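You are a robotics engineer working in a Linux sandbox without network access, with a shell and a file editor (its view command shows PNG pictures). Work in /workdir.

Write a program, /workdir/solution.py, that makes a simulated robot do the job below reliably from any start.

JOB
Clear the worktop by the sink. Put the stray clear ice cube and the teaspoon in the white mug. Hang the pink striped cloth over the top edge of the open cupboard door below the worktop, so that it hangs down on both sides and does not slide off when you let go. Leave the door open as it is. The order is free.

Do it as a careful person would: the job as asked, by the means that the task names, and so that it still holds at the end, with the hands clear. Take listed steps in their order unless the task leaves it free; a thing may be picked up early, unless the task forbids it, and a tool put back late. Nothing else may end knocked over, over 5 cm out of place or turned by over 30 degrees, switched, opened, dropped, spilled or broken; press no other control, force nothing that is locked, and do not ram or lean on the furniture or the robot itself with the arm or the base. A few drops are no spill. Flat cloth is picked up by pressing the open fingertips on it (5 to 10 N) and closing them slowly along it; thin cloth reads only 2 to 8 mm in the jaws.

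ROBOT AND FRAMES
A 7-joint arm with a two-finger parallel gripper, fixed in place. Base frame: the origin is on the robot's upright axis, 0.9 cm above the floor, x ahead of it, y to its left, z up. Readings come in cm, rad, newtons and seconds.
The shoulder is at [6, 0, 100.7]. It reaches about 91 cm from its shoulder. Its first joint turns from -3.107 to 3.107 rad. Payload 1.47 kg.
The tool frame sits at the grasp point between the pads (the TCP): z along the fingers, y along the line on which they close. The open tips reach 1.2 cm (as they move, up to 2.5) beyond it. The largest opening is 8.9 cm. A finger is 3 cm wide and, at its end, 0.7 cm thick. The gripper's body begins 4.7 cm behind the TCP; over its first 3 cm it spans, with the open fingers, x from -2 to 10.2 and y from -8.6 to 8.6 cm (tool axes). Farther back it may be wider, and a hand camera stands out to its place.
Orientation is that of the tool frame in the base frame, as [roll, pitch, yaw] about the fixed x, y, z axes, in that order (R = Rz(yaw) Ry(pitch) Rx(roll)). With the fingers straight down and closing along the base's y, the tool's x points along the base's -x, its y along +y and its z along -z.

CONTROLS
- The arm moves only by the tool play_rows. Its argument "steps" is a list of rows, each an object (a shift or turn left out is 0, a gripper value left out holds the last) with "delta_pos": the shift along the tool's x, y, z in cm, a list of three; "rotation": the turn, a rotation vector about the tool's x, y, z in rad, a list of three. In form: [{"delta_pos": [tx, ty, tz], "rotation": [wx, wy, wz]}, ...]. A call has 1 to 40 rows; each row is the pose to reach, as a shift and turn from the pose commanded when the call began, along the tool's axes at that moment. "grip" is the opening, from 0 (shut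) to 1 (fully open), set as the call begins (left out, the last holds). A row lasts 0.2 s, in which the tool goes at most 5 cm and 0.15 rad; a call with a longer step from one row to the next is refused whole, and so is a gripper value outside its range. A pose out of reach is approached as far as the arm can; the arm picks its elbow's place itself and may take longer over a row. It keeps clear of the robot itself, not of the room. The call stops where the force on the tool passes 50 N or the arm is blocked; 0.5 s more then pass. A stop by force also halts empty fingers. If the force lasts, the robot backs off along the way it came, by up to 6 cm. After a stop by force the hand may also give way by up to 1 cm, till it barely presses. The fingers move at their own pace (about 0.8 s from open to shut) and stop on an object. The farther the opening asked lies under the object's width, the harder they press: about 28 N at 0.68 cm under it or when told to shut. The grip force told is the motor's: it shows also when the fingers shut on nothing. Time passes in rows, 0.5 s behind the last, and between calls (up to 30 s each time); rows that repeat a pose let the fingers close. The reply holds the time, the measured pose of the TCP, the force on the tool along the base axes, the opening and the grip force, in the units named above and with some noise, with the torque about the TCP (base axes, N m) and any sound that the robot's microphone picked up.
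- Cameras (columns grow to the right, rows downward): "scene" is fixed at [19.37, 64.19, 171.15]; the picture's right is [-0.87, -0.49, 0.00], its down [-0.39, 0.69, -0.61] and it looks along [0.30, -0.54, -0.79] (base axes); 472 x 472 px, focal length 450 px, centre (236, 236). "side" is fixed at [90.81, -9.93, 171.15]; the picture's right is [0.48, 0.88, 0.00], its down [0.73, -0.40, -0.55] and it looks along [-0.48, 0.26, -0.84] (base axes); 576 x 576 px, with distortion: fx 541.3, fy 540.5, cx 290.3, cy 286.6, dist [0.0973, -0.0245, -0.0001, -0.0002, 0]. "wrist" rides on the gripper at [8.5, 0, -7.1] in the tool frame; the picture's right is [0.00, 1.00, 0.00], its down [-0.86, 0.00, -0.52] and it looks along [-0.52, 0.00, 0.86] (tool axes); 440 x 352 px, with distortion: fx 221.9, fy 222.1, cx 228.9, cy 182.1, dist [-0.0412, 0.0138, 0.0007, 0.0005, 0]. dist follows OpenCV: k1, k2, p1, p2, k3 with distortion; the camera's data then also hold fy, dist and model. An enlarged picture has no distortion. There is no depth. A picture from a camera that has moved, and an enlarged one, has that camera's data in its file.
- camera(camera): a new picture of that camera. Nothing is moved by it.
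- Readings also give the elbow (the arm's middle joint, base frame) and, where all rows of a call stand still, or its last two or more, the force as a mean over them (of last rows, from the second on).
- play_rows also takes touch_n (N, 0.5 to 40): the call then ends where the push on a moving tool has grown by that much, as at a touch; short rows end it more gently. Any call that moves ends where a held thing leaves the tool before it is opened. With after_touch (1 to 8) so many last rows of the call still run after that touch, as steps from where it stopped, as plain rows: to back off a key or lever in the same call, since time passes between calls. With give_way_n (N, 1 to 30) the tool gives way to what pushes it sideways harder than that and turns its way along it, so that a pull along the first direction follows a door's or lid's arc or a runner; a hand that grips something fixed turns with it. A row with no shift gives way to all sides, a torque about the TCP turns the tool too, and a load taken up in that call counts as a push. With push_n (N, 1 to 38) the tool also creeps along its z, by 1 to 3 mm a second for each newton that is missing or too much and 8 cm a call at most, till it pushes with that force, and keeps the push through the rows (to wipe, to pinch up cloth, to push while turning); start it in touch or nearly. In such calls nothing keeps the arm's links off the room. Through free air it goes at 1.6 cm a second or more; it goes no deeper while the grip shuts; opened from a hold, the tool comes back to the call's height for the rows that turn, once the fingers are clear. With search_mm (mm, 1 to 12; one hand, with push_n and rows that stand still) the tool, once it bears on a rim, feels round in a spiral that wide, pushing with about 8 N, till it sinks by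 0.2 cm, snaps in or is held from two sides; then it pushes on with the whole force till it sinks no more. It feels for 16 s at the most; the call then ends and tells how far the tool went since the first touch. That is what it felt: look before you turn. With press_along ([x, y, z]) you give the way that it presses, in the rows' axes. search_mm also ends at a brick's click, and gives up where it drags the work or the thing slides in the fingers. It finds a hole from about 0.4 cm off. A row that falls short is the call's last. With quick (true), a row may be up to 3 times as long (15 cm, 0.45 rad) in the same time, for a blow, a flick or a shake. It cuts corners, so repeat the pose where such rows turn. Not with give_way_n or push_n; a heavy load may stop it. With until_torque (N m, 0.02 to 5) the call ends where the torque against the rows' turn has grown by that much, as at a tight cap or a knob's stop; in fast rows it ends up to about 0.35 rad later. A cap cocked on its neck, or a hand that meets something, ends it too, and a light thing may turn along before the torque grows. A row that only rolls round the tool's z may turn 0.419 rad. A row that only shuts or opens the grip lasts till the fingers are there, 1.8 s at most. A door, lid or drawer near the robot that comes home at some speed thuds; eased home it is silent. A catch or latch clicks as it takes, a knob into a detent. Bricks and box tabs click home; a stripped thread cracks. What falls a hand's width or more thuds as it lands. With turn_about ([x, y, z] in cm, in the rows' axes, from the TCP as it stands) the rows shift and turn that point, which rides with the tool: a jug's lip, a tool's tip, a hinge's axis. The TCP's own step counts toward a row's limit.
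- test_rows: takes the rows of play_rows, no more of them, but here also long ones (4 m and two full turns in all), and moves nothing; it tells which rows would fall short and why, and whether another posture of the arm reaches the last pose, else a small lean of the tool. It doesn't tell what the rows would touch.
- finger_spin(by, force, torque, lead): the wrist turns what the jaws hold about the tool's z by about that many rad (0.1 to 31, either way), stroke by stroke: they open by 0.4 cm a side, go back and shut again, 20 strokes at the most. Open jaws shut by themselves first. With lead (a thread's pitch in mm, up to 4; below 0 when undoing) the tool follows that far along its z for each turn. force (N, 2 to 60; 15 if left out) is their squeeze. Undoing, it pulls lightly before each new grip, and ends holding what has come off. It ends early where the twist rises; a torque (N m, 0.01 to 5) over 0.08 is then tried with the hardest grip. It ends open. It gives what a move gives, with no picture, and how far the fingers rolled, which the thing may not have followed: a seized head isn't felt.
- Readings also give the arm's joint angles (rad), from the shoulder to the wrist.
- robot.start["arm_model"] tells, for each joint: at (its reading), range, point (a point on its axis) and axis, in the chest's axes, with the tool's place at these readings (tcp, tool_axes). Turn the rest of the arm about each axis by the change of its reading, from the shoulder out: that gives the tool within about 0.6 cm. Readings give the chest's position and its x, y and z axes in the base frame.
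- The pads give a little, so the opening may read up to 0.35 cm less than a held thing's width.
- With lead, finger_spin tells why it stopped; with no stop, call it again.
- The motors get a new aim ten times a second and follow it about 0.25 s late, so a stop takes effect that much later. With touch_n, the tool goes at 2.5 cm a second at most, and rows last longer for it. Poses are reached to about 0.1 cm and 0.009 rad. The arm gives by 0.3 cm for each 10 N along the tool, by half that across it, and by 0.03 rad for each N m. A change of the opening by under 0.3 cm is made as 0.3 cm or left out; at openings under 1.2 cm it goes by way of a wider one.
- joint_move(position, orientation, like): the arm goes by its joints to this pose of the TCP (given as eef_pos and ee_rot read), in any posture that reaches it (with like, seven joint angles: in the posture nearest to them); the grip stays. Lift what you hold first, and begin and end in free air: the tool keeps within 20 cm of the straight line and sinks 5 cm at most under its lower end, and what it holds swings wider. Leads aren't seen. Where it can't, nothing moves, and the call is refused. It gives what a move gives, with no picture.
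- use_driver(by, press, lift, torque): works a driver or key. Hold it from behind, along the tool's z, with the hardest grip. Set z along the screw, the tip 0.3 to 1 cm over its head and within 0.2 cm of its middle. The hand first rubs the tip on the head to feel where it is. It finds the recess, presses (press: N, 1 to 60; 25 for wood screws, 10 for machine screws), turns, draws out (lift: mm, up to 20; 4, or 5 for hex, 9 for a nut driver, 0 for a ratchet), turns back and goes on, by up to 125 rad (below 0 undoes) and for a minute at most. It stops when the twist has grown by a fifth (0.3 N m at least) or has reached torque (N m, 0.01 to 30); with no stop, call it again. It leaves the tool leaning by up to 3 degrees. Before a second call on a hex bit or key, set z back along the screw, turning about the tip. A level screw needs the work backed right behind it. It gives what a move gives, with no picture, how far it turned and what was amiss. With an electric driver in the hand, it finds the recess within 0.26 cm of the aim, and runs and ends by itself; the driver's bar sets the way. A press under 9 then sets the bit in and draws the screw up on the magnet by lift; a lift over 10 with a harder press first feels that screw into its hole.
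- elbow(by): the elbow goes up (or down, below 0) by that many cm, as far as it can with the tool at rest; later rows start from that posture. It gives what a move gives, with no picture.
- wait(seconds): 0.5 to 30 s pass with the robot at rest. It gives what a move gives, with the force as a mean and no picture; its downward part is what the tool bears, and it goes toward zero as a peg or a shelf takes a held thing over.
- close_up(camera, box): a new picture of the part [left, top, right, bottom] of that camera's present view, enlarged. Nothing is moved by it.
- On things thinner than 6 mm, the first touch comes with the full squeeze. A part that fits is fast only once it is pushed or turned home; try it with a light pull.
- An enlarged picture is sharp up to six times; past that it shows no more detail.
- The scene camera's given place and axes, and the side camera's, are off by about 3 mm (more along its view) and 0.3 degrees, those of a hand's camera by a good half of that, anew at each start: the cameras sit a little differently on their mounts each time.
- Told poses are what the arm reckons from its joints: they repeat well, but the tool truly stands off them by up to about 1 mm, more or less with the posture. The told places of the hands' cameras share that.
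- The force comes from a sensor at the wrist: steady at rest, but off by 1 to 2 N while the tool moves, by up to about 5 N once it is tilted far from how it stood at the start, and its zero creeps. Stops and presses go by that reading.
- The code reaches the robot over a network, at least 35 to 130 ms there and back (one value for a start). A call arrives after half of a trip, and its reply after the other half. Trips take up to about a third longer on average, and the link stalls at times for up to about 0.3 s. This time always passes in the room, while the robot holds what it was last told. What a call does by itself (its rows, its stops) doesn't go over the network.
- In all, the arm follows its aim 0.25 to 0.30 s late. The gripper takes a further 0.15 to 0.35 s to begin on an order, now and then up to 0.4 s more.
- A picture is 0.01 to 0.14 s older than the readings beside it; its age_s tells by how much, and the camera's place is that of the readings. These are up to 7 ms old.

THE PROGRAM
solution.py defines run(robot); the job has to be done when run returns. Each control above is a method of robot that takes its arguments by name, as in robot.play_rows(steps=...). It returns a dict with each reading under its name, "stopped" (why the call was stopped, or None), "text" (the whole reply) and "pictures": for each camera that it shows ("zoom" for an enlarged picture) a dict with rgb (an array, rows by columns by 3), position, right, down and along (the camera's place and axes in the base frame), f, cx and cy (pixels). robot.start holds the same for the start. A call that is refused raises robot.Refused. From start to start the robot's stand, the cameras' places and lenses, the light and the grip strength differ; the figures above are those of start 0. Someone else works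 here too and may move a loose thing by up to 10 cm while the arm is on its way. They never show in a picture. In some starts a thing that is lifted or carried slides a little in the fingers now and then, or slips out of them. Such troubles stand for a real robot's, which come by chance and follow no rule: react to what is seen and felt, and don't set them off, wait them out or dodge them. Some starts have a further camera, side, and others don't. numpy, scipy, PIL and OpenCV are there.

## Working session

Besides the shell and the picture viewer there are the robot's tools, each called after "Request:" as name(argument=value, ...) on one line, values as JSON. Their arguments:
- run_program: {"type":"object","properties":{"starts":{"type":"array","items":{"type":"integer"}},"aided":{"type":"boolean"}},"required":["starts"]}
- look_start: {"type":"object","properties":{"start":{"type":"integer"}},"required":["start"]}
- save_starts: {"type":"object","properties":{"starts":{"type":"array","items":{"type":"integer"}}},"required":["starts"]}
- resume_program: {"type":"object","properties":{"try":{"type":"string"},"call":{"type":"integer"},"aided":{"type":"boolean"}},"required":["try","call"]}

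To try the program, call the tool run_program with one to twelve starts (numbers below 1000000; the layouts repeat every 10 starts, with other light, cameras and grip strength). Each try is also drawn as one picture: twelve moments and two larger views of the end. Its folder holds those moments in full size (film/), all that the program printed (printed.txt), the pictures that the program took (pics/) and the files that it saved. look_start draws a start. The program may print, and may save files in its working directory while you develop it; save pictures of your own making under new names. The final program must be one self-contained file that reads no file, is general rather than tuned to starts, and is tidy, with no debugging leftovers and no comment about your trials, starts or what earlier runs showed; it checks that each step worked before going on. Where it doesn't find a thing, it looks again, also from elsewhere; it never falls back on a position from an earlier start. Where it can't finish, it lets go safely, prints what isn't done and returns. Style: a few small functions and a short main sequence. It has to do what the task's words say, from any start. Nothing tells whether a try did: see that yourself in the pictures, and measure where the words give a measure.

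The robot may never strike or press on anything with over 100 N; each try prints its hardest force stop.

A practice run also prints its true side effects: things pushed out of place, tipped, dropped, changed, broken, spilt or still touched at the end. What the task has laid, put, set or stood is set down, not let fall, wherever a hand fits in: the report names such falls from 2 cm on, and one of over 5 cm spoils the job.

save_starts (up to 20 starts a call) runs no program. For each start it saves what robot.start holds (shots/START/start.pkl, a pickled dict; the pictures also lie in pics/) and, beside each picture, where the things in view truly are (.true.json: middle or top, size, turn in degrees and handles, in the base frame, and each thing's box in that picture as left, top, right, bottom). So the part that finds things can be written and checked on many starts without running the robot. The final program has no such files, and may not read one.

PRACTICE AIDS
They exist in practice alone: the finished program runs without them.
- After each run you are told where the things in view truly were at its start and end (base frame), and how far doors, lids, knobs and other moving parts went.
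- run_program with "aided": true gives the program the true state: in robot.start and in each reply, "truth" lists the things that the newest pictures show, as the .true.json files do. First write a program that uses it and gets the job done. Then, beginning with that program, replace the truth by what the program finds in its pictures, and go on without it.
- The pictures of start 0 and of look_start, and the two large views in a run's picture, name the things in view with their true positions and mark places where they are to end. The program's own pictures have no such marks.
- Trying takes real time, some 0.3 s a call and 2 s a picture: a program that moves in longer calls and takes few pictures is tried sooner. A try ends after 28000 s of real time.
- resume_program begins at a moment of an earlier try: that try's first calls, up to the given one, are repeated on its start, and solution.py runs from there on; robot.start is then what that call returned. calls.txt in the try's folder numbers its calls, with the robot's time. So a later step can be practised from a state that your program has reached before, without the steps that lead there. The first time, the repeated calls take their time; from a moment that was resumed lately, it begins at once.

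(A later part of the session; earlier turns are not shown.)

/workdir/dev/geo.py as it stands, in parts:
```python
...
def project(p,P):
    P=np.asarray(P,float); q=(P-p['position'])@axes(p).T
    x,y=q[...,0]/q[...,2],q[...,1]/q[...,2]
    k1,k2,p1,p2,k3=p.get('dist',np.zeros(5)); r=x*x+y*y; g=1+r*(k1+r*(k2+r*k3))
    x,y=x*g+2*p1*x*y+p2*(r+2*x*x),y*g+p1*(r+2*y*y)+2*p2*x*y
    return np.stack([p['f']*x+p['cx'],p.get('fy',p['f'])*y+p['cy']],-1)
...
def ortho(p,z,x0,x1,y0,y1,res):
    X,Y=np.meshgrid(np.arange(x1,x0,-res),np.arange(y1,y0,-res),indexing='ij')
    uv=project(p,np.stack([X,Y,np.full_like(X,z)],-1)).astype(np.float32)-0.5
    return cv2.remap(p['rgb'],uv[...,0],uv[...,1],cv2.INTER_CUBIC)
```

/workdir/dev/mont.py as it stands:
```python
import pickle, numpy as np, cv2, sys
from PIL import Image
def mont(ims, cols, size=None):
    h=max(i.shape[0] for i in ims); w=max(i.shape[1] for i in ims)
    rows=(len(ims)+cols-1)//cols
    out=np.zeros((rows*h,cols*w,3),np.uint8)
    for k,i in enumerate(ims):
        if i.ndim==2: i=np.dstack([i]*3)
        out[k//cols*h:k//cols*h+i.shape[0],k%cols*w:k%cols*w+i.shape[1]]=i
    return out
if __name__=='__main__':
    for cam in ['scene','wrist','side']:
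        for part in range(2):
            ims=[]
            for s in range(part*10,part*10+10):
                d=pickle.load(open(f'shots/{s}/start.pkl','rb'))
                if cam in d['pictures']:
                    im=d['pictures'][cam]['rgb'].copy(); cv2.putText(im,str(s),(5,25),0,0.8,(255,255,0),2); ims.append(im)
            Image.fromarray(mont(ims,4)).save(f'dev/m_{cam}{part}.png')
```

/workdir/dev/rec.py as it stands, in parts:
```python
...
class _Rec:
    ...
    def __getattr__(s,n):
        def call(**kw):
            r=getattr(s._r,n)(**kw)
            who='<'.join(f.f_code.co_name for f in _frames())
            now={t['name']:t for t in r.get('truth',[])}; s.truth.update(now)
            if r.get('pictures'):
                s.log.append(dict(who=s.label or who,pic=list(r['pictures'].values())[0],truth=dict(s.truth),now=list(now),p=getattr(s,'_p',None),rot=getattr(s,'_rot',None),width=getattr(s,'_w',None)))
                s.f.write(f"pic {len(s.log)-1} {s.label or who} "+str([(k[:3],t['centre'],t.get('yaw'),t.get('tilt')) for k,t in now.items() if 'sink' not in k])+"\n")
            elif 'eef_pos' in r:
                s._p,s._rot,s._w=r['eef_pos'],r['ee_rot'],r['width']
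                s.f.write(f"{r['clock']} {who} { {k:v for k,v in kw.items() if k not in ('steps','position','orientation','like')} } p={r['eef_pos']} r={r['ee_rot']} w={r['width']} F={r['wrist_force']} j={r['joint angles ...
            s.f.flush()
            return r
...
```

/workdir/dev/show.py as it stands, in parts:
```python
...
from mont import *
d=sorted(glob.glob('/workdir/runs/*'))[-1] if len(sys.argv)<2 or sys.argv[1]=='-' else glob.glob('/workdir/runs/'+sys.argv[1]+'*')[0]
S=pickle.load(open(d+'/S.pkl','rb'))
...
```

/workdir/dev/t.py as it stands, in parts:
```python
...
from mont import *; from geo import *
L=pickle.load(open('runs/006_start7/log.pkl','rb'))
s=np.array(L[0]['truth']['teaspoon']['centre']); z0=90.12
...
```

View /workdir/dev/a.png

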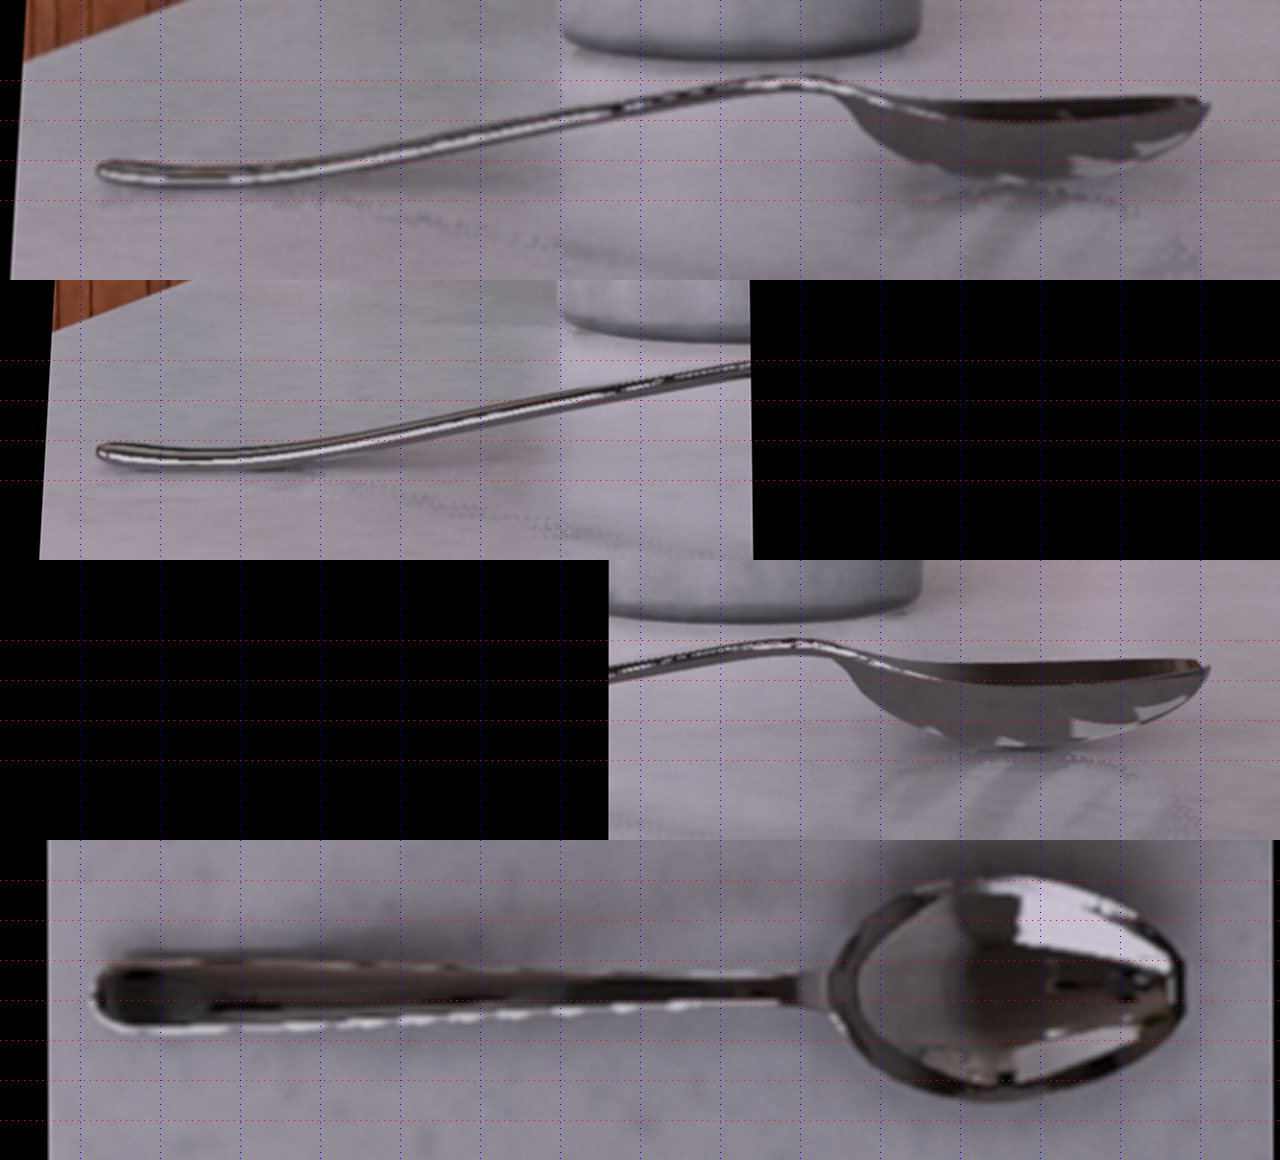

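```bash
cd /workdir; cat > dev/logs.py <<'E'
import pickle,sys,glob; sys.path.insert(0,'/workdir/dev')
from mont import *
def logs(pat):
    for d in sorted(glob.glob('/workdir/runs/'+pat+'*')):
        try: yield d.split('/')[-1], pickle.load(open(d+'/log.pkl','rb'))
        except FileNotFoundError: pass
def tag(im,t,size=None):
    im=np.ascontiguousarray(im).copy()
    if size: f=size/im.shape[1]; im=cv2.resize(im,None,fx=f,fy=f,interpolation=cv2.INTER_AREA)
    cv2.putText(im,t,(3,14),0,0.45,(255,255,0),1); return im
def save(ims,cols,n='a'): Image.fromarray(mont(ims,cols)).save(f'/workdir/dev/{n}.png')
E
python3 -c "
import sys; sys.path.insert(0,'dev')
from logs import *
ims=[]
for n,L in logs('005'):
    if n[-1] in '1735': continue
    ims+=[tag(L[5]['pic']['rgb'],n,300)]
    for w in 'cube precube mugcube inmug spoon prespoon heldspoon2 mugspoon inmug2 door0 door2'.split():
        ims.append(tag([e for e in L if e['who']==w][0]['pic']['rgb'],w,300))
save(ims,6)"
```

```text
(no output)
```

View /workdir/dev/a.png

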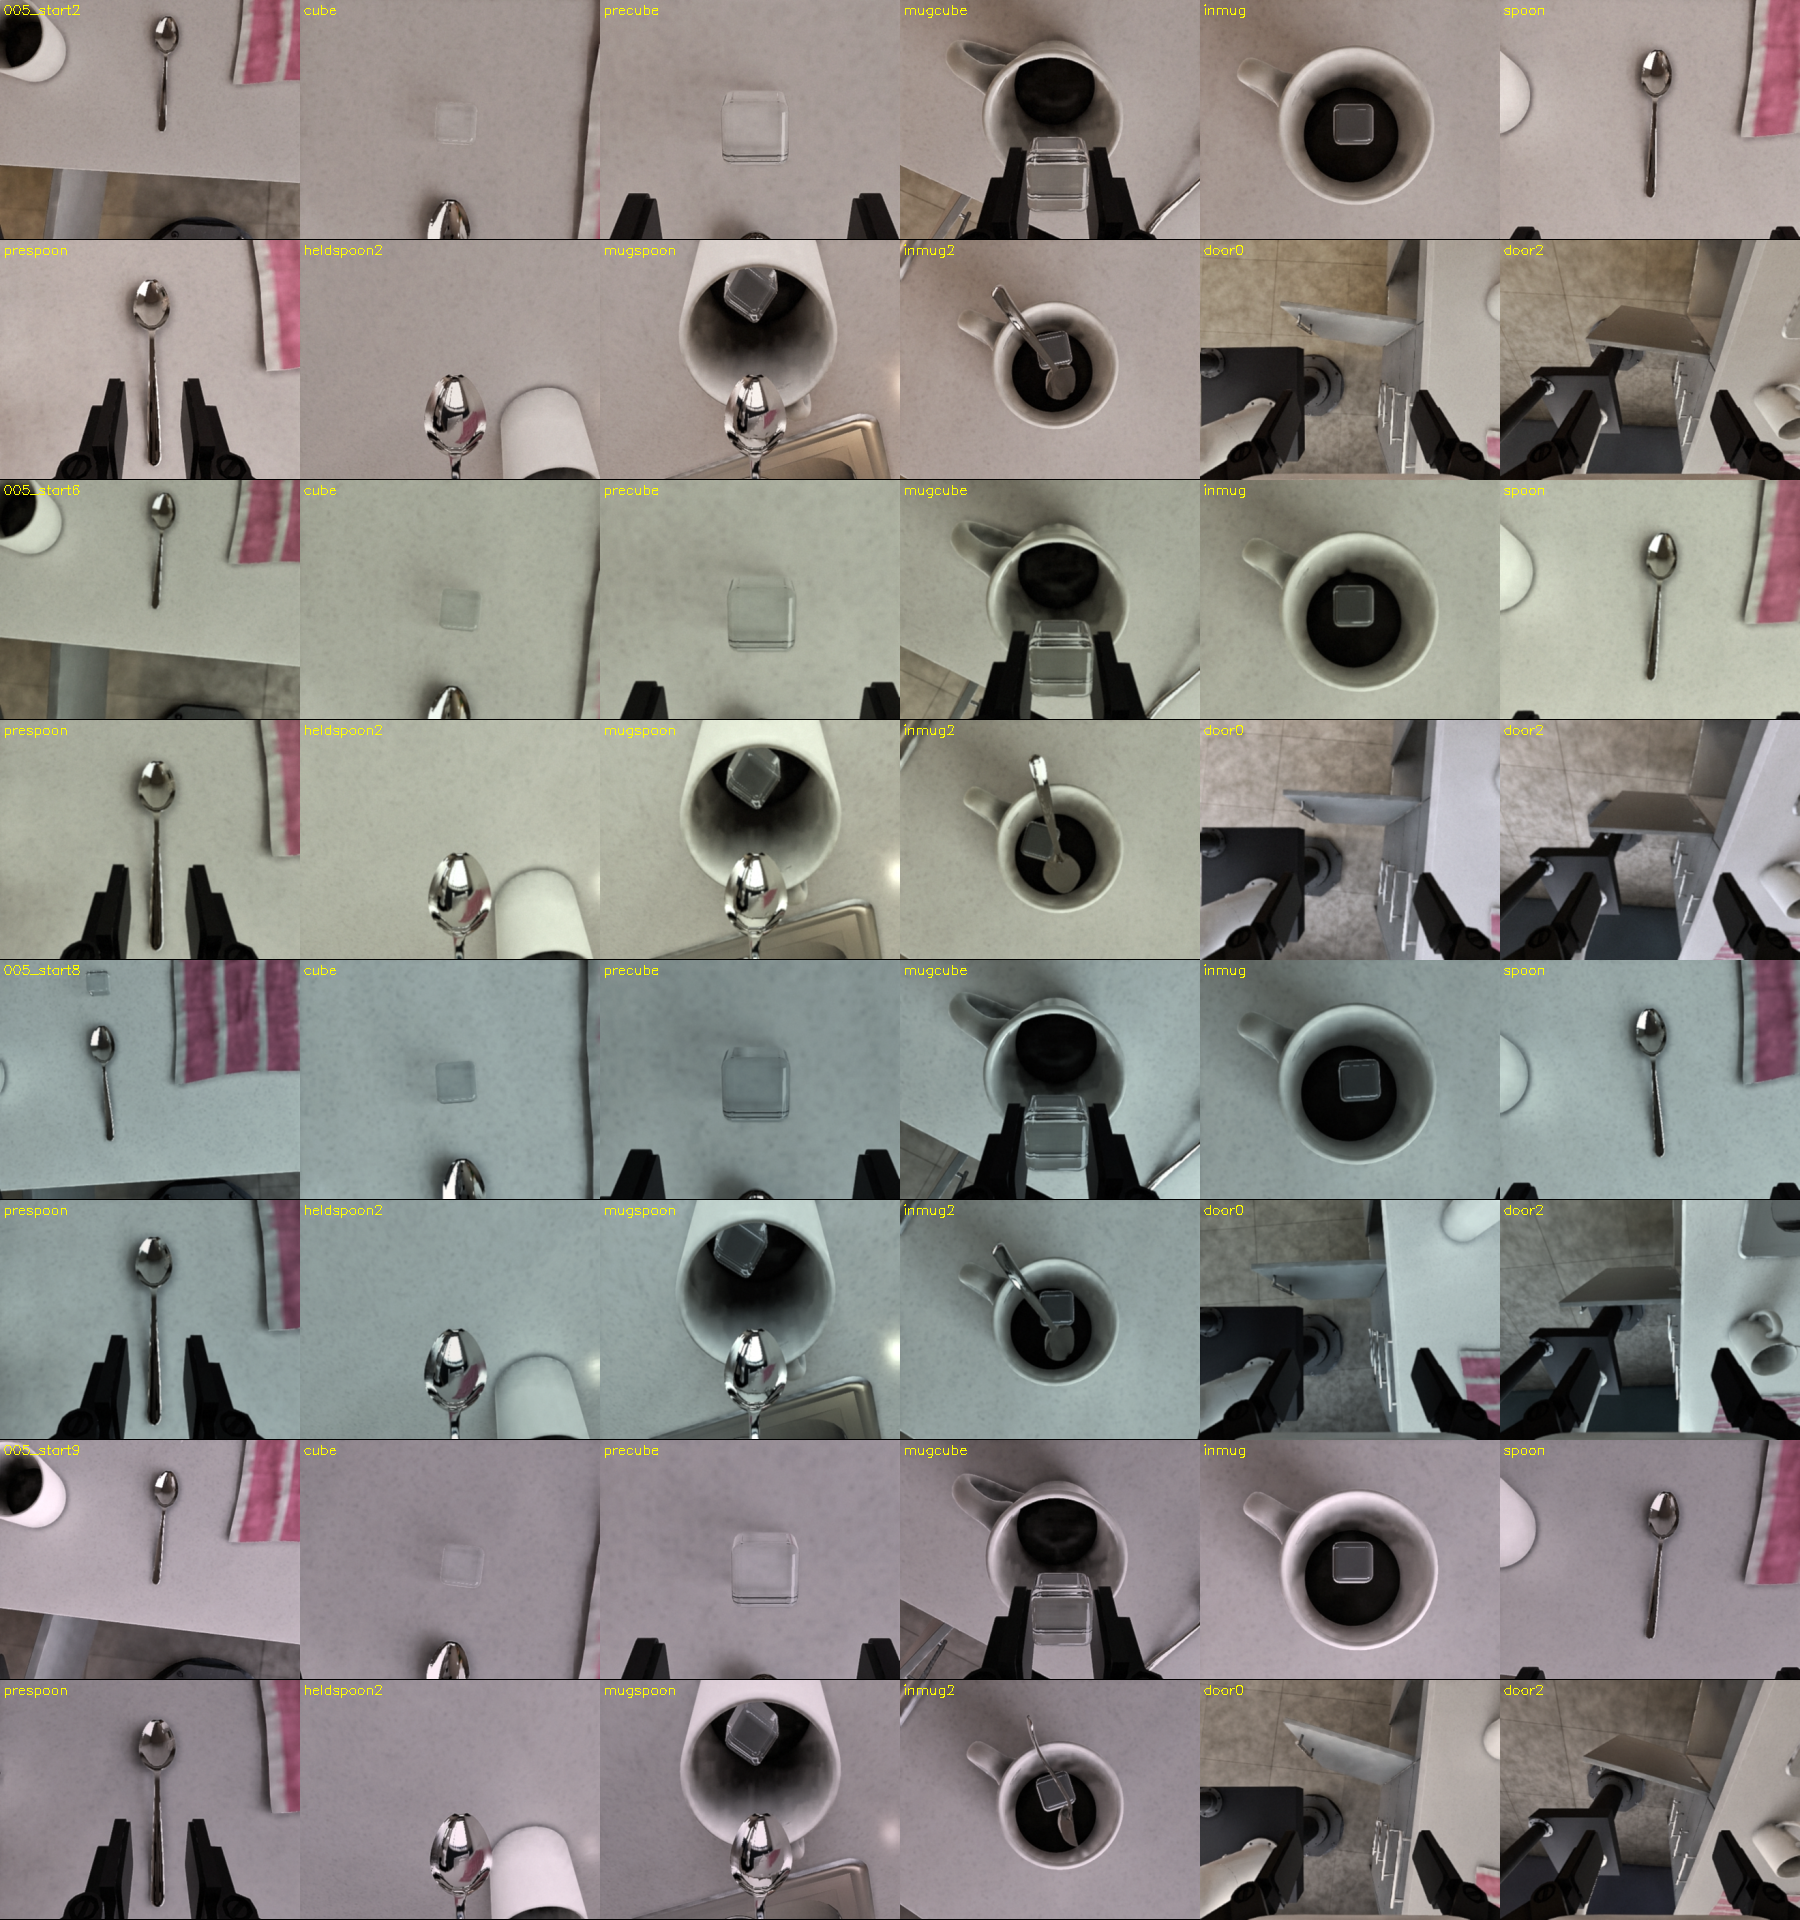

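```bash
cd /workdir; cat > dev/t.py <<'E'
import sys; sys.path.insert(0,'dev')
from logs import *; from geo import *
ims=[]
for n,L in logs('005'):
    T=L[0]['truth']; z0=T['ice cube']['foot_top_z'][0]; c=T['ice cube']['centre']
    best=min(L[1:7],key=lambda e:np.abs(project(e['pic'],c)-[220,176]).max())
    for p in (best['pic'],[e for e in L if e['who']=='cube'][0]['pic']):
        o=ortho(p,z0+2.3,c[0]-7,c[0]+7,c[1]-7,c[1]+7,0.07)
        g=np.log(o.astype(np.float32).mean(2)+20)
        g=cv2.GaussianBlur(g,(0,0),0.7)
        m=np.hypot(cv2.Sobel(g,-1,1,0),cv2.Sobel(g,-1,0,1)); med=np.median(m[m>0])
        ims+=[tag(o,n),tag(np.dstack([np.clip(m/med*25,0,255).astype(np.uint8)]*3),'%.3f'%med)]
save(ims,8)
E
python3 dev/t.py
```

```text
(no output)
```

View /workdir/dev/a.png

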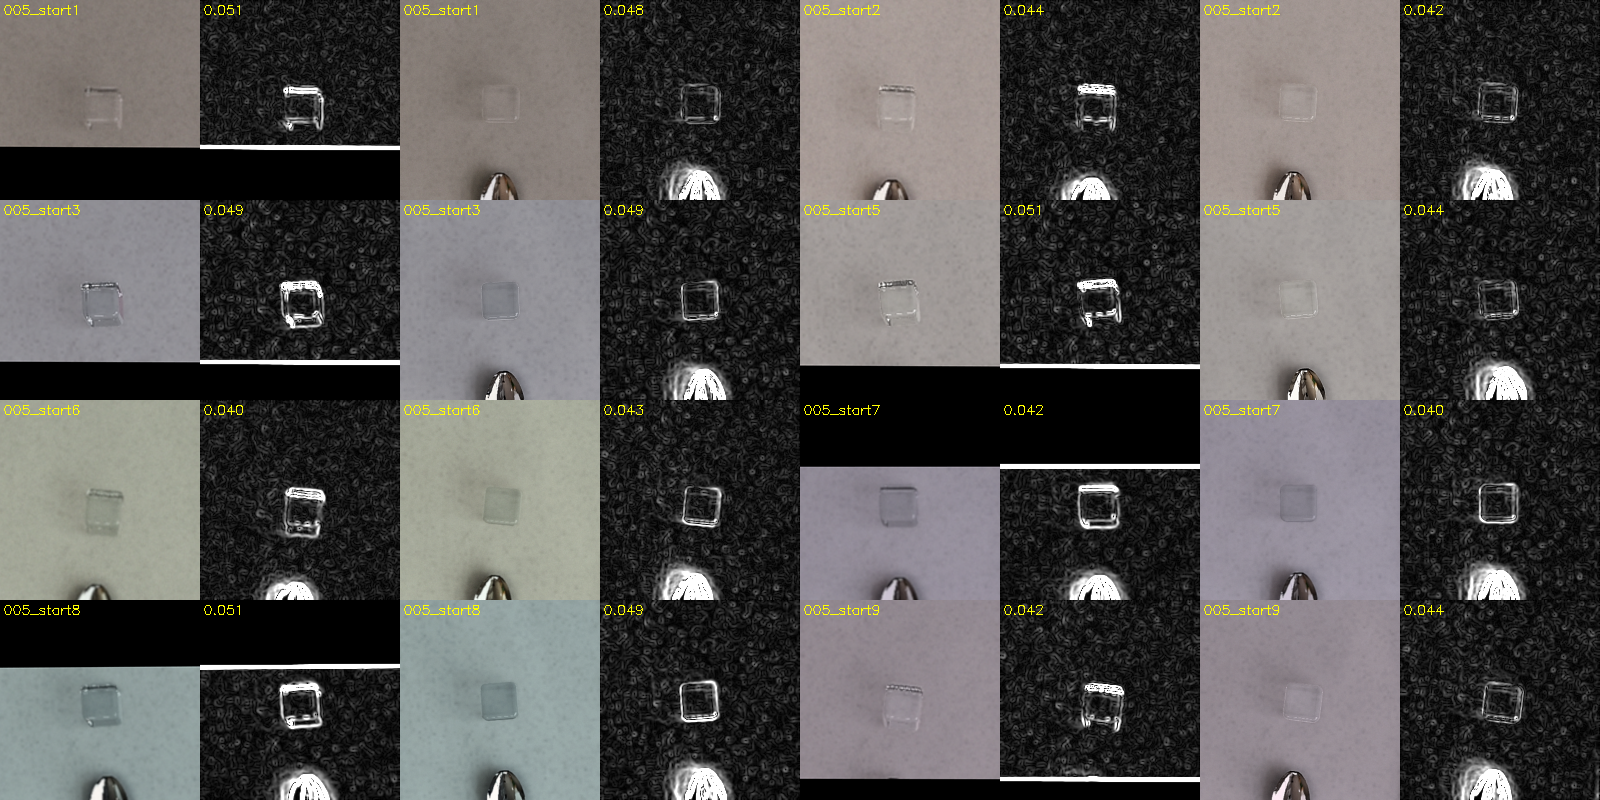

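```bash
cd /workdir; cat > dev/t.py <<'E'
import sys; sys.path.insert(0,'dev')
from logs import *; from geo import *
ims=[]
for n,L in logs('005'):
    if n[-1] not in '268': continue
    for w in ('mugcube','inmug','mugspoon'):
        e=[e for e in L if e['who']==w][0]; T=e['truth']; z0=T['mug']['foot_top_z'][0]
        m=np.array(T['mug']['centre']); my=np.radians(T['mug']['yaw']); m[:2]-=1.9*np.array([np.cos(my),np.sin(my)])
        o=ortho(e['pic'],z0+9.4,m[0]-5,m[0]+5,m[1]-5,m[1]+5,0.025)
        for r in (3.5,3.9):
            for a in np.arange(0,6.28,0.1): o[int(200+r*40*np.cos(a)),int(200+r*40*np.sin(a))]=(255,0,0)
        ims.append(tag(o,n+w))
    e=[e for e in L if e['who']=='spoon'][0]; s=e['truth']['teaspoon']; c=s['centre']; a=np.radians(s['yaw'])
    X,Y=np.meshgrid(np.arange(-1,9,0.025),np.arange(5,-5,-0.025)); P=np.stack([c[0]+X*np.cos(a)-Y*np.sin(a),c[1]+X*np.sin(a)+Y*np.cos(a),z0+1.05+0*X],-1)
    uv=project(e['pic'],P).astype(np.float32)-.5; o=cv2.remap(e['pic']['rgb'],uv[...,0],uv[...,1],cv2.INTER_CUBIC)
    for t in np.arange(0,6.28,0.1):
        x=4.68+2.32*np.cos(t); y=1.42*np.sin(t)*(1-0.12*np.cos(t)); o[int((5-y)*40),int((x+1)*40)]=(255,0,0)
    ims.append(o)
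save(ims,4)
E
python3 dev/t.py
```

```text
(no output)
```

View /workdir/dev/a.png

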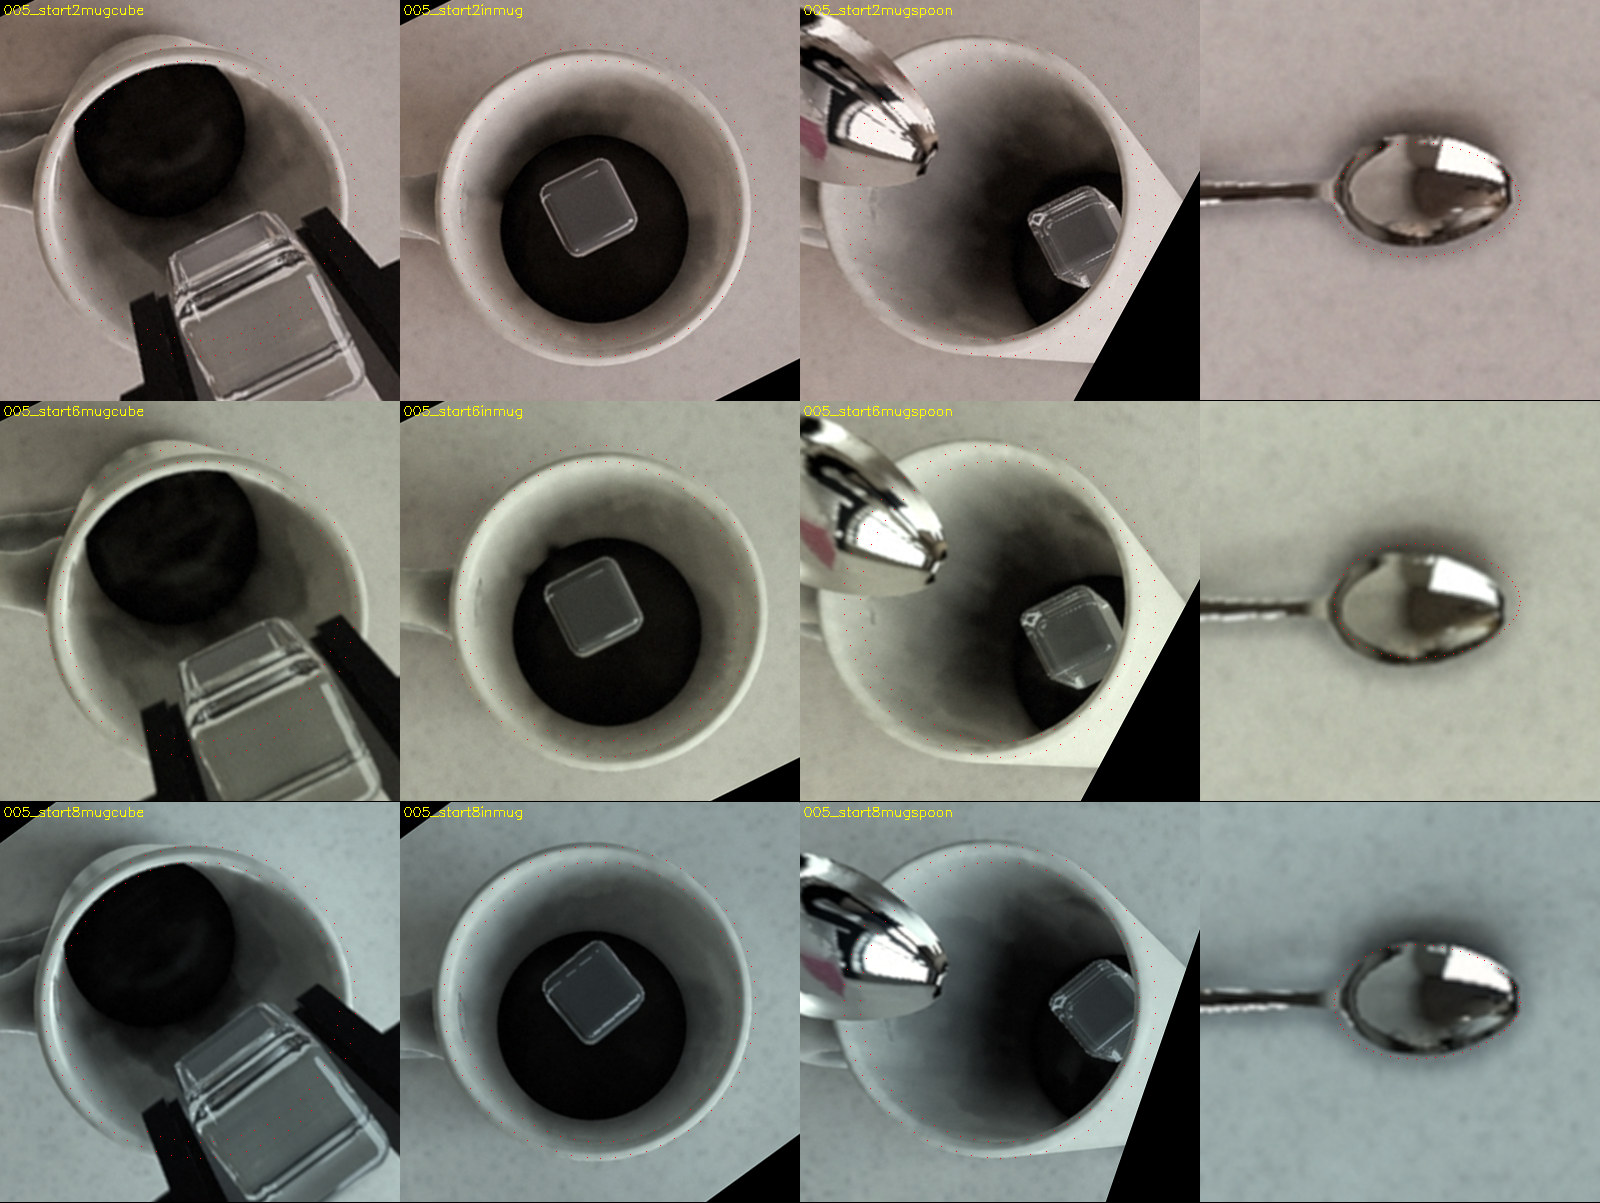

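```bash
cd /workdir; cat > dev/p1_head.py <<'E'
"""Clear the worktop: ice cube and teaspoon into the mug, cloth over the open cupboard door.

Lengths are in cm, in the robot's base frame. A place on a level plane is a complex number
x + iy, and a direction on it is a complex number of size one.
"""
from collections import namedtuple

import cv2
import numpy as np
from scipy import ndimage
from scipy.spatial.transform import Rotation

# The robot.
SHOULDER = np.array([6.0, 0.0, 100.7])
REACH = 63.0                    # shoulder to wrist, short of the fully stretched arm
OPEN = 8.9                      # largest opening of the jaws
HALF_PAD = 1.5                  # half the width of a finger
UP = np.array([0.0, 0.0, 1.0])
LOOK_DOWN = np.radians(31.1)    # tilt of the tool at which its camera looks straight down

# The things.
CUBE_SIZE = 2.6
MUG_RADIUS, MUG_BORE, MUG_HEIGHT, MUG_FLOOR = 3.92, 3.52, 9.4, 0.7
SPOON_TIP, BOWL_HEIGHT = 6.85, 1.05     # tip from the spoon's middle; bowl's rim over the top
DOOR_THICKNESS = 1.9

Found = namedtuple("Found", "place heading score")
Door = namedtuple("Door", "middle inward height length")


class Setback(Exception):
    """A step did not work out; it may be begun again."""


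def point(place, z):
    """The 3-D points of places at a height."""
    return np.stack(np.broadcast_arrays(np.real(place), np.imag(place), z), -1).astype(float)


def flat(vector):
    return complex(vector[0], vector[1])


def turn(degrees):
    return np.exp(1j * np.radians(degrees))


def unit(direction):
    return direction / (np.abs(direction) + 1e-9)


def outward(place):
    """The direction from the shoulder to a place."""
    return unit(place - flat(SHOULDER))


E
cat > dev/p2_vision.py <<'E'
# ---------------------------------------------------------------- pictures

def project(camera, points):
    """The pixels (u, v) of points in a picture; points behind the camera land outside it."""
    axes = np.array([camera["right"], camera["down"], camera["along"]])
    local = (points - camera["position"]) @ axes.T
    depth = np.maximum(local[..., 2], 1e-3)
    x, y = np.clip(local[..., 0] / depth, -2, 2), np.clip(local[..., 1] / depth, -2, 2)
    k1, k2, p1, p2, k3 = camera.get("dist", np.zeros(5))
    r2 = x * x + y * y
    gain = 1 + r2 * (k1 + r2 * (k2 + r2 * k3))
    x, y = (x * gain + 2 * p1 * x * y + p2 * (r2 + 2 * x * x),
            y * gain + 2 * p2 * x * y + p1 * (r2 + 2 * y * y))
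    return camera["f"] * x + camera["cx"], camera.get("fy", camera["f"]) * y + camera["cy"]


def sample(picture, points):
    """The log colours at a grid of points, and by how many pixels each is inside the picture."""
    u, v = project(picture, points)
    rows, columns = picture["rgb"].shape[:2]
    colours = cv2.remap(np.log(picture["rgb"].astype(np.float32) + 20), np.float32(u - 0.5),
                        np.float32(v - 0.5), cv2.INTER_LINEAR, borderMode=cv2.BORDER_REPLICATE)
    return colours, np.minimum(np.minimum(u, columns - u), np.minimum(v, rows - v))


def grid(centre, half_x, half_y, step):
    x, y = np.arange(-half_x, half_x, step), np.arange(-half_y, half_y, step)
    return centre + x[:, None] + 1j * y


def edge_map(pictures, points):
    """The edges over a grid of points: size 0 to 1 for their clarity, angle twice their normal's.

    Doubling the angle makes dark-to-light and light-to-dark edges alike, as they have to be
    for glass-clear and mirroring things.
    """
    edges, best = np.zeros(points.shape[:2], np.complex64), np.full(points.shape[:2], 2.0)
    for picture in pictures:
        colours, inside = sample(picture, points)
        if not (inside > best).any():
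            continue
        along_x, along_y = np.gradient(cv2.GaussianBlur(colours.mean(2), (0, 0), 0.9))
        slope = along_x + 1j * along_y
        grain = 2.5 * np.median(np.abs(slope[inside > 2])) + 1e-6
        edges = np.where(inside > best, slope ** 2 / (np.abs(slope) ** 2 + grain ** 2), edges)
        best = np.maximum(best, inside)
    return edges


def outline_score(edges, step, strokes):
    """How well the edges follow the given strokes, for every shift of them."""
    places = np.concatenate(strokes) / step
    weights = -np.conj(np.concatenate([unit(np.gradient(stroke)) for stroke in strokes])) ** 2
    half = int(np.abs(places).max()) + 2
    kernel = np.zeros((2 * half + 1, 2 * half + 1), np.complex64)
    cells = np.rint(places.real).astype(int) + half, np.rint(places.imag).astype(int) + half
    np.add.at(kernel, cells, weights / len(weights))
    real, imaginary = (cv2.filter2D(np.float32(part(edges)), -1, np.float32(part(kernel)),
                                    borderType=cv2.BORDER_CONSTANT) for part in (np.real, np.imag))
    return real - imaginary


def arc(radius, start=0, end=360):
    return radius * turn(np.linspace(start, end, 120))


def line(start, end):
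    return np.linspace(start, end, 60)


def bowl_outline():
    """The rim of the spoon's bowl, from the spoon's middle, with the bowl towards +x."""
    ring = arc(1.0, -160, 160)
    return SPOON_TIP - 2.22 + 2.22 * ring.real + 1.38j * ring.imag * (1 - 0.12 * ring.real)


# A shape's outline lies at `height`; it looks the same after `period` degrees. It is made of
# parts that all have to show, and it counts as seen from the score `enough` on.
Shape = namedtuple("Shape", "name parts height period radius enough")
CUBE = Shape("ice cube", [[side * line(1.25 - 1j, 1.25 + 1j) for side in (way, -way)]
                          for way in (1, 1j)], 2.3, 90, 2.0, 0.3)
SPOON = Shape("teaspoon", [[bowl_outline()],
                           [line(-6.3 + 0.47j, 1.5 + 0.22j), line(-6.3 - 0.47j, 1.5 - 0.22j)]],
              0.9, 360, 7.0, 0.4)
MUG = Shape("mug", [[arc(MUG_RADIUS), arc(MUG_RADIUS), arc(MUG_BORE)]], MUG_HEIGHT, 1, 4.0, 0.25)


def match(shape, pictures, places, level, angles):
    """The shape's best score at each place of a grid, and the heading that gives it."""
    step = abs(places[1, 0] - places[0, 0])
    edges = edge_map(pictures, point(places, level + shape.height))
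    edges = ndimage.gaussian_filter(edges, 0.7)
    scores, headings = np.zeros(places.shape), np.ones(places.shape, complex)
    for heading in turn(angles):
        parts = [outline_score(edges, step, [heading * stroke for stroke in part])
                 for part in shape.parts]
        score = np.prod(np.maximum(parts, 0), 0) ** (1 / len(parts))
        headings[score > scores] = heading
        scores = np.maximum(scores, score)
    return scores, headings


def best_matches(scores, headings, places, count=1, apart=3.0):
    found = []
    for _ in range(count):
        cell = np.unravel_index(scores.argmax(), scores.shape)
        found.append(Found(places[cell], headings[cell], scores[cell]))
        scores = np.where(np.abs(places - places[cell]) < apart, 0, scores)
    return found


def fit(shape, picture, near, within, level):
    """The best match of a shape, standing at `level`, within a distance of a place."""
    angles = np.arange(0, shape.period, 4)
    for step in (0.1, 0.05):
        half = within + shape.radius + 1
        places = grid(near, half, half, step)
        scores, headings = match(shape, [picture], places, level, angles)
        found, = best_matches(scores * (np.abs(places - near) <= within), headings, places)
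        near, within = found.place, 0.5
        angles = np.angle(found.heading, deg=True) + np.arange(-4, 5)
    return found


def worktop_height(pictures, centre):
    """The height at which two pictures from different places agree best."""
    places, heights, agreement = grid(centre, 20, 35, 0.25), np.arange(75, 105, 0.2), []
    for z in heights:
        first, second = (edge_map([picture], point(places, z)) for picture in pictures)
        agreement.append(np.vdot(first, second).real)
    return heights[np.argmax(ndimage.gaussian_filter1d(agreement, 1))]


def front_edge(picture, centre, level):
    """A place on the worktop's front edge, and the direction from there into the worktop."""
    best = -np.inf, None, None
    strip = grid(0, 20, 25, 0.25)
    for inward in turn(np.arange(-25, 25.1, 0.5)):
        colours, inside = sample(picture, point(centre + inward * strip, level))
        rise = np.clip(colours[3:].mean(2) - colours[:-3].mean(2), -0.3, 0.3) * (inside[:-3] > 2)
        rise = rise.mean(1)
        if rise.max() > best[0]:
            best = rise.max(), centre + inward * (strip[rise.argmax(), 0].real + 0.375), inward
    return best[1:]


E
cat > dev/t.py <<'E'
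import sys,time; sys.path.insert(0,'dev')
from logs import *
exec(open('dev/p1_head.py').read()+open('dev/p2_vision.py').read())
def true(T,shape):
    t=T[shape.name]; c=flat(t['centre'])
    return (c-1.9*turn(t['yaw']) if shape is MUG else c), t['yaw']
for n,L in logs('005'):
    T=L[0]['truth']; z0=T['mug']['foot_top_z'][0]
    st=pickle.load(open(f"shots/{n.split('start')[1]}/start.pkl",'rb'))
    t=time.time(); h=worktop_height([L[0]['pic'],st['pictures']['wrist']],66+8j); e,inw=front_edge(L[0]['pic'],50+12j,z0)
    print(n,'h %.2f'%(h-z0),'edge',np.round(e,1),'%.1f'%(np.angle(inw,deg=True)-T['teaspoon']['yaw']),'mug in %.1f'%((true(T,MUG)[0]-e)/inw).real,'%.1fs'%(time.time()-t))
    places=grid(68+10j,27,45,0.125)
    for sh in (CUBE,SPOON,MUG):
        t=time.time()
        sc,hd=match(sh,[e['pic'] for e in L[1:7]],places,z0,np.arange(0,sh.period,6))
        c,y=true(T,sh)
        s='   %-9s'%sh.name+' '.join('%.2f@%.1f'%(f.score,abs(f.place-c)) for f in best_matches(sc*(((places-e)/inw).real>0),hd,places,3))+' %.1fs |'%(time.time()-t)
        for ee in L:
            if ee['who'] in {CUBE.name:['cube','precube'],SPOON.name:['spoon'],MUG.name:['inmug','mugcube','mugspoon','inmug2']}[sh.name]:
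                c,y=true(ee['truth'],sh); f=fit(sh,ee['pic'],c,4,z0)
                s+=' %s %.2f e%.2f'%(ee['who'],f.score,abs(f.place-c))+(' a%.0f'%((np.angle(f.heading,deg=True)-y+sh.period/2)%sh.period-sh.period/2) if sh is not MUG else '')
        print(s)
E
python3 dev/t.py
```

```text
005_start1 h 0.90 edge (42.9+12.1j) 0.5 mug in 14.5 1.1s
   ice cube 0.52@7.1 0.50@36.5 0.50@0.5 0.7s | cube 0.39 e0.21 a2 precube 0.67 e0.25 a-1
   teaspoon 0.65@0.4 0.65@24.6 0.57@10.2 2.4s | spoon 0.73 e0.11 a1 spoon 0.71 e0.11 a-4 spoon 0.70 e0.21 a-1
   mug      0.80@0.1 0.60@3.0 0.42@28.7 0.2s | mugcube 0.42 e0.28 inmug 0.74 e0.27 mugspoon 0.64 e0.67
005_start2 h 0.70 edge (47.1+12.2j) 0.5 mug in 14.4 0.9s
   ice cube 0.66@41.5 0.58@7.1 0.49@18.8 0.6s | cube 0.43 e0.27 a1 precube 0.64 e0.34 a0
   teaspoon 0.74@0.4 0.64@24.6 0.55@18.1 2.2s | spoon 0.75 e0.16 a1
   mug      0.77@0.3 0.56@2.8 0.35@22.7 0.2s | mugcube 0.34 e0.29 inmug 0.69 e0.27 mugspoon 0.41 e0.62 inmug2 0.66 e0.29
005_start3 h 0.20 edge (44.4+11.8j) -0.5 mug in 14.5 1.0s
   ice cube 0.54@6.8 0.50@33.4 0.50@36.9 0.7s | cube 0.64 e0.07 a1 precube 0.70 e0.16 a1
   teaspoon 0.76@0.4 0.58@48.7 0.57@24.3 2.3s | spoon 0.66 e0.61 a-1
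   mug      0.78@0.3 0.58@3.3 0.46@28.6 0.2s | mugcube 0.43 e0.18 inmug 0.71 e0.10 mugspoon 0.44 e0.22 inmug2 0.67 e0.11
005_start5 h -0.30 edge (45.4+11.6j) -0.5 mug in 13.8 1.0s
   ice cube 0.62@37.4 0.62@6.7 0.52@38.8 0.7s | cube 0.38 e0.29 a-1 precube 0.70 e0.52 a-2
   teaspoon 0.75@0.8 0.63@24.9 0.60@10.2 2.4s | spoon 0.72 e0.22 a0
   mug      0.80@0.5 0.64@2.5 0.43@29.1 0.2s | mugcube 0.41 e0.18 inmug 0.77 e0.11 mugspoon 0.44 e0.05 inmug2 0.74 e0.15
005_start6 h 1.70 edge (47.4+12.3j) -0.5 mug in 14.6 1.0s
   ice cube 0.68@40.6 0.65@7.3 0.56@1.2 0.7s | cube 0.62 e0.36 a0 precube 0.65 e0.25 a-1
   teaspoon 0.73@0.2 0.66@24.5 0.59@10.3 2.6s | spoon 0.74 e0.10 a-2
   mug      0.75@0.4 0.63@3.4 0.33@21.5 0.2s | mugcube 0.37 e0.40 inmug 0.65 e0.42 mugspoon 0.44 e0.66 inmug2 0.64 e0.46
005_start7 h 0.50 edge (41.6+11.9j) 0.5 mug in 14.4 1.0s
   ice cube 0.66@7.0 0.62@0.3 0.49@18.8 0.7s | cube 0.55 e0.21 a-1 precube 0.76 e0.32 a-2
   teaspoon 0.78@0.2 0.68@24.6 0.63@10.2 2.5s | spoon 0.75 e0.43 a-4 spoon 0.77 e0.21 a-2 spoon 0.77 e0.45 a3
   mug      0.75@0.2 0.63@2.9 0.38@22.6 0.2s | mugcube 0.39 e0.36 inmug 0.66 e0.30 mugspoon 0.59 e0.38
005_start8 h 0.20 edge (41.9+11.4j) 0.0 mug in 14.0 1.1s
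   ice cube 0.68@0.6 0.58@6.8 0.51@32.9 0.8s | cube 0.81 e0.10 a1 precube 0.69 e0.16 a1
   teaspoon 0.75@0.4 0.60@24.8 0.58@32.6 2.5s | spoon 0.78 e0.25 a1
   mug      0.73@0.1 0.61@3.1 0.39@28.9 0.1s | mugcube 0.41 e0.21 inmug 0.65 e0.18 mugspoon 0.37 e0.36 inmug2 0.61 e0.18
005_start9 h -1.50 edge (45.7+12.5j) 0.0 mug in 14.3 1.0s
   ice cube 0.68@41.1 0.62@6.9 0.55@18.0 0.7s | cube 0.45 e0.14 a4 precube 0.73 e0.32 a-1
   teaspoon 0.71@0.2 0.69@24.7 0.60@10.3 2.5s | spoon 0.79 e0.15 a1
   mug      0.81@0.1 0.56@3.1 0.37@22.7 0.2s | mugcube 0.43 e0.21 inmug 0.76 e0.27 mugspoon 0.47 e0.62 inmug2 0.77 e0.16
```

```bash
cd /workdir; python3 - <<'E'
s=open('dev/p2_vision.py').read()
s=s.replace('def edge_map(pictures, points):','def edge_map(pictures, points, contrast=2.5):')
s=s.replace('''    for glass-clear and mirroring things.
''','''    for glass-clear and mirroring things. An edge `contrast` times the grain has size one half.
''')
s=s.replace('grain = 2.5 * np','grain = contrast * np')
a=s.index('def outline_score'); b=s.index('def arc(')
s=s[:a]+'''def along_strokes(field, step, strokes, directed=True):
    """The mean of a field along strokes, for every shift of them.

    With `directed`, edges that run with a stroke count for it and those across it against it.
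    """
    places = np.concatenate(strokes) / step
    tangents = np.concatenate([unit(np.gradient(stroke)) for stroke in strokes])
    half = int(np.abs(places).max()) + 2
    kernel = np.zeros((2 * half + 1, 2 * half + 1), np.complex64)
    cells = np.rint(places.real).astype(int) + half, np.rint(places.imag).astype(int) + half
    np.add.at(kernel, cells, (-tangents ** 2 if directed else 1) / len(places))
    return sum(cv2.filter2D(np.float32(part(field)), -1, np.float32(part(kernel)),
                            borderType=cv2.BORDER_CONSTANT)
               for part in ((np.real, np.imag) if directed else (np.real,)))


'''+s[b:]
a=s.index("# A shape's outline"); b=s.index('def best_matches')
s=s[:a]+'''# A shape's outline lies at `height` and looks the same after `period` degrees. All its `parts`
# have to show, and the strokes `around` it should be free of edges. From the score `enough` on
# it counts as seen.
Shape = namedtuple("Shape", "name parts around height period radius contrast enough")
CUBE = Shape("ice cube",
             parts=[[side * line(1.25 - 1j, 1.25 + 1j) for side in (way, -way)] for way in (1, 1j)],
             around=[arc(2.4), arc(2.8)],
             height=2.3, period=90, radius=2.8, contrast=2.5, enough=0.2)
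SPOON = Shape("teaspoon",
              parts=[[bowl_outline()],
                     [line(-6.3 + 0.47j, 1.5 + 0.22j), line(-6.3 - 0.47j, 1.5 - 0.22j)]],
              around=[line(-7 + 1.4j, 1 + 1.2j), line(-7 - 1.4j, 1 - 1.2j),
                      SPOON_TIP - 2.2 + arc(3.0, -130, 130)],
              height=0.8, period=360, radius=7.7, contrast=8.0, enough=0.3)
MUG = Shape("mug", parts=[[arc(MUG_RADIUS), arc(MUG_RADIUS), arc(MUG_BORE)]], around=[],
            height=MUG_HEIGHT, period=1, radius=4.0, contrast=2.5, enough=0.25)


def match(shape, pictures, places, level, angles):
    """The shape's best score at each place of a grid, and the heading that gives it."""
    step = abs(places[1, 0] - places[0, 0])
    edges = edge_map(pictures, point(places, level + shape.height), shape.contrast)
    clutter, edges = np.abs(edges) ** 2, ndimage.gaussian_filter(edges, 0.7)
    scores, headings = np.zeros(places.shape), np.ones(places.shape, complex)
    for heading in turn(angles):
        parts = [along_strokes(edges, step, [heading * stroke for stroke in part])
                 for part in shape.parts]
        score = np.prod(np.maximum(parts, 0), 0) ** (1 / len(parts))
        if shape.around:
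            around = along_strokes(clutter, step, [heading * s for s in shape.around], False)
            score = score / (1 + (around / 0.2) ** 2)
        headings[score > scores] = heading
        scores = np.maximum(scores, score)
    return scores, headings


'''+s[b:]
open('dev/p2_vision.py','w').write(s)
E
python3 dev/t.py | grep -v -E "mug|start"
```

```text
   ice cube 0.48@0.5 0.27@35.5 0.22@46.9 0.9s | cube 0.37 e0.21 a2 precube 0.63 e0.25 a1
   teaspoon 0.50@0.4 0.39@24.4 0.33@10.4 3.0s | spoon 0.62 e0.10 a1 spoon 0.51 e0.22 a-2 spoon 0.52 e0.22 a-1
   ice cube 0.41@0.3 0.32@45.7 0.29@35.6 0.9s | cube 0.42 e0.27 a1 precube 0.61 e0.34 a0
   teaspoon 0.59@0.4 0.39@24.3 0.33@48.2 3.1s | spoon 0.67 e0.27 a-0
   ice cube 0.39@0.1 0.21@47.5 0.19@49.5 0.9s | cube 0.61 e0.07 a1 precube 0.67 e0.16 a1
   teaspoon 0.57@0.4 0.33@32.3 0.31@37.7 3.3s | spoon 0.59 e0.40 a0
   ice cube 0.42@37.4 0.40@0.1 0.40@36.0 0.9s | cube 0.36 e0.29 a-1 precube 0.66 e0.54 a-1
   teaspoon 0.59@0.3 0.38@24.8 0.35@10.4 3.3s | spoon 0.65 e0.27 a0
   ice cube 0.53@1.1 0.32@34.9 0.31@46.6 0.9s | cube 0.60 e0.36 a0 precube 0.62 e0.25 a-2
   teaspoon 0.64@0.2 0.40@24.3 0.35@10.4 3.3s | spoon 0.69 e0.27 a1
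   ice cube 0.60@0.3 0.29@35.9 0.26@34.6 1.0s | cube 0.53 e0.21 a-1 precube 0.72 e0.32 a-2
   teaspoon 0.69@0.2 0.43@27.2 0.42@33.3 3.3s | spoon 0.66 e0.25 a1 spoon 0.60 e0.05 a-1 spoon 0.69 e0.15 a2
   ice cube 0.66@0.6 0.30@35.6 0.29@26.5 0.9s | cube 0.76 e0.10 a0 precube 0.65 e0.18 a0
   teaspoon 0.59@0.2 0.33@24.7 0.32@10.8 3.3s | spoon 0.70 e0.30 a1
   ice cube 0.40@0.3 0.28@46.3 0.28@35.3 0.9s | cube 0.44 e0.14 a4 precube 0.69 e0.32 a-1
   teaspoon 0.60@0.2 0.40@24.7 0.36@48.2 3.1s | spoon 0.71 e0.21 a1
```

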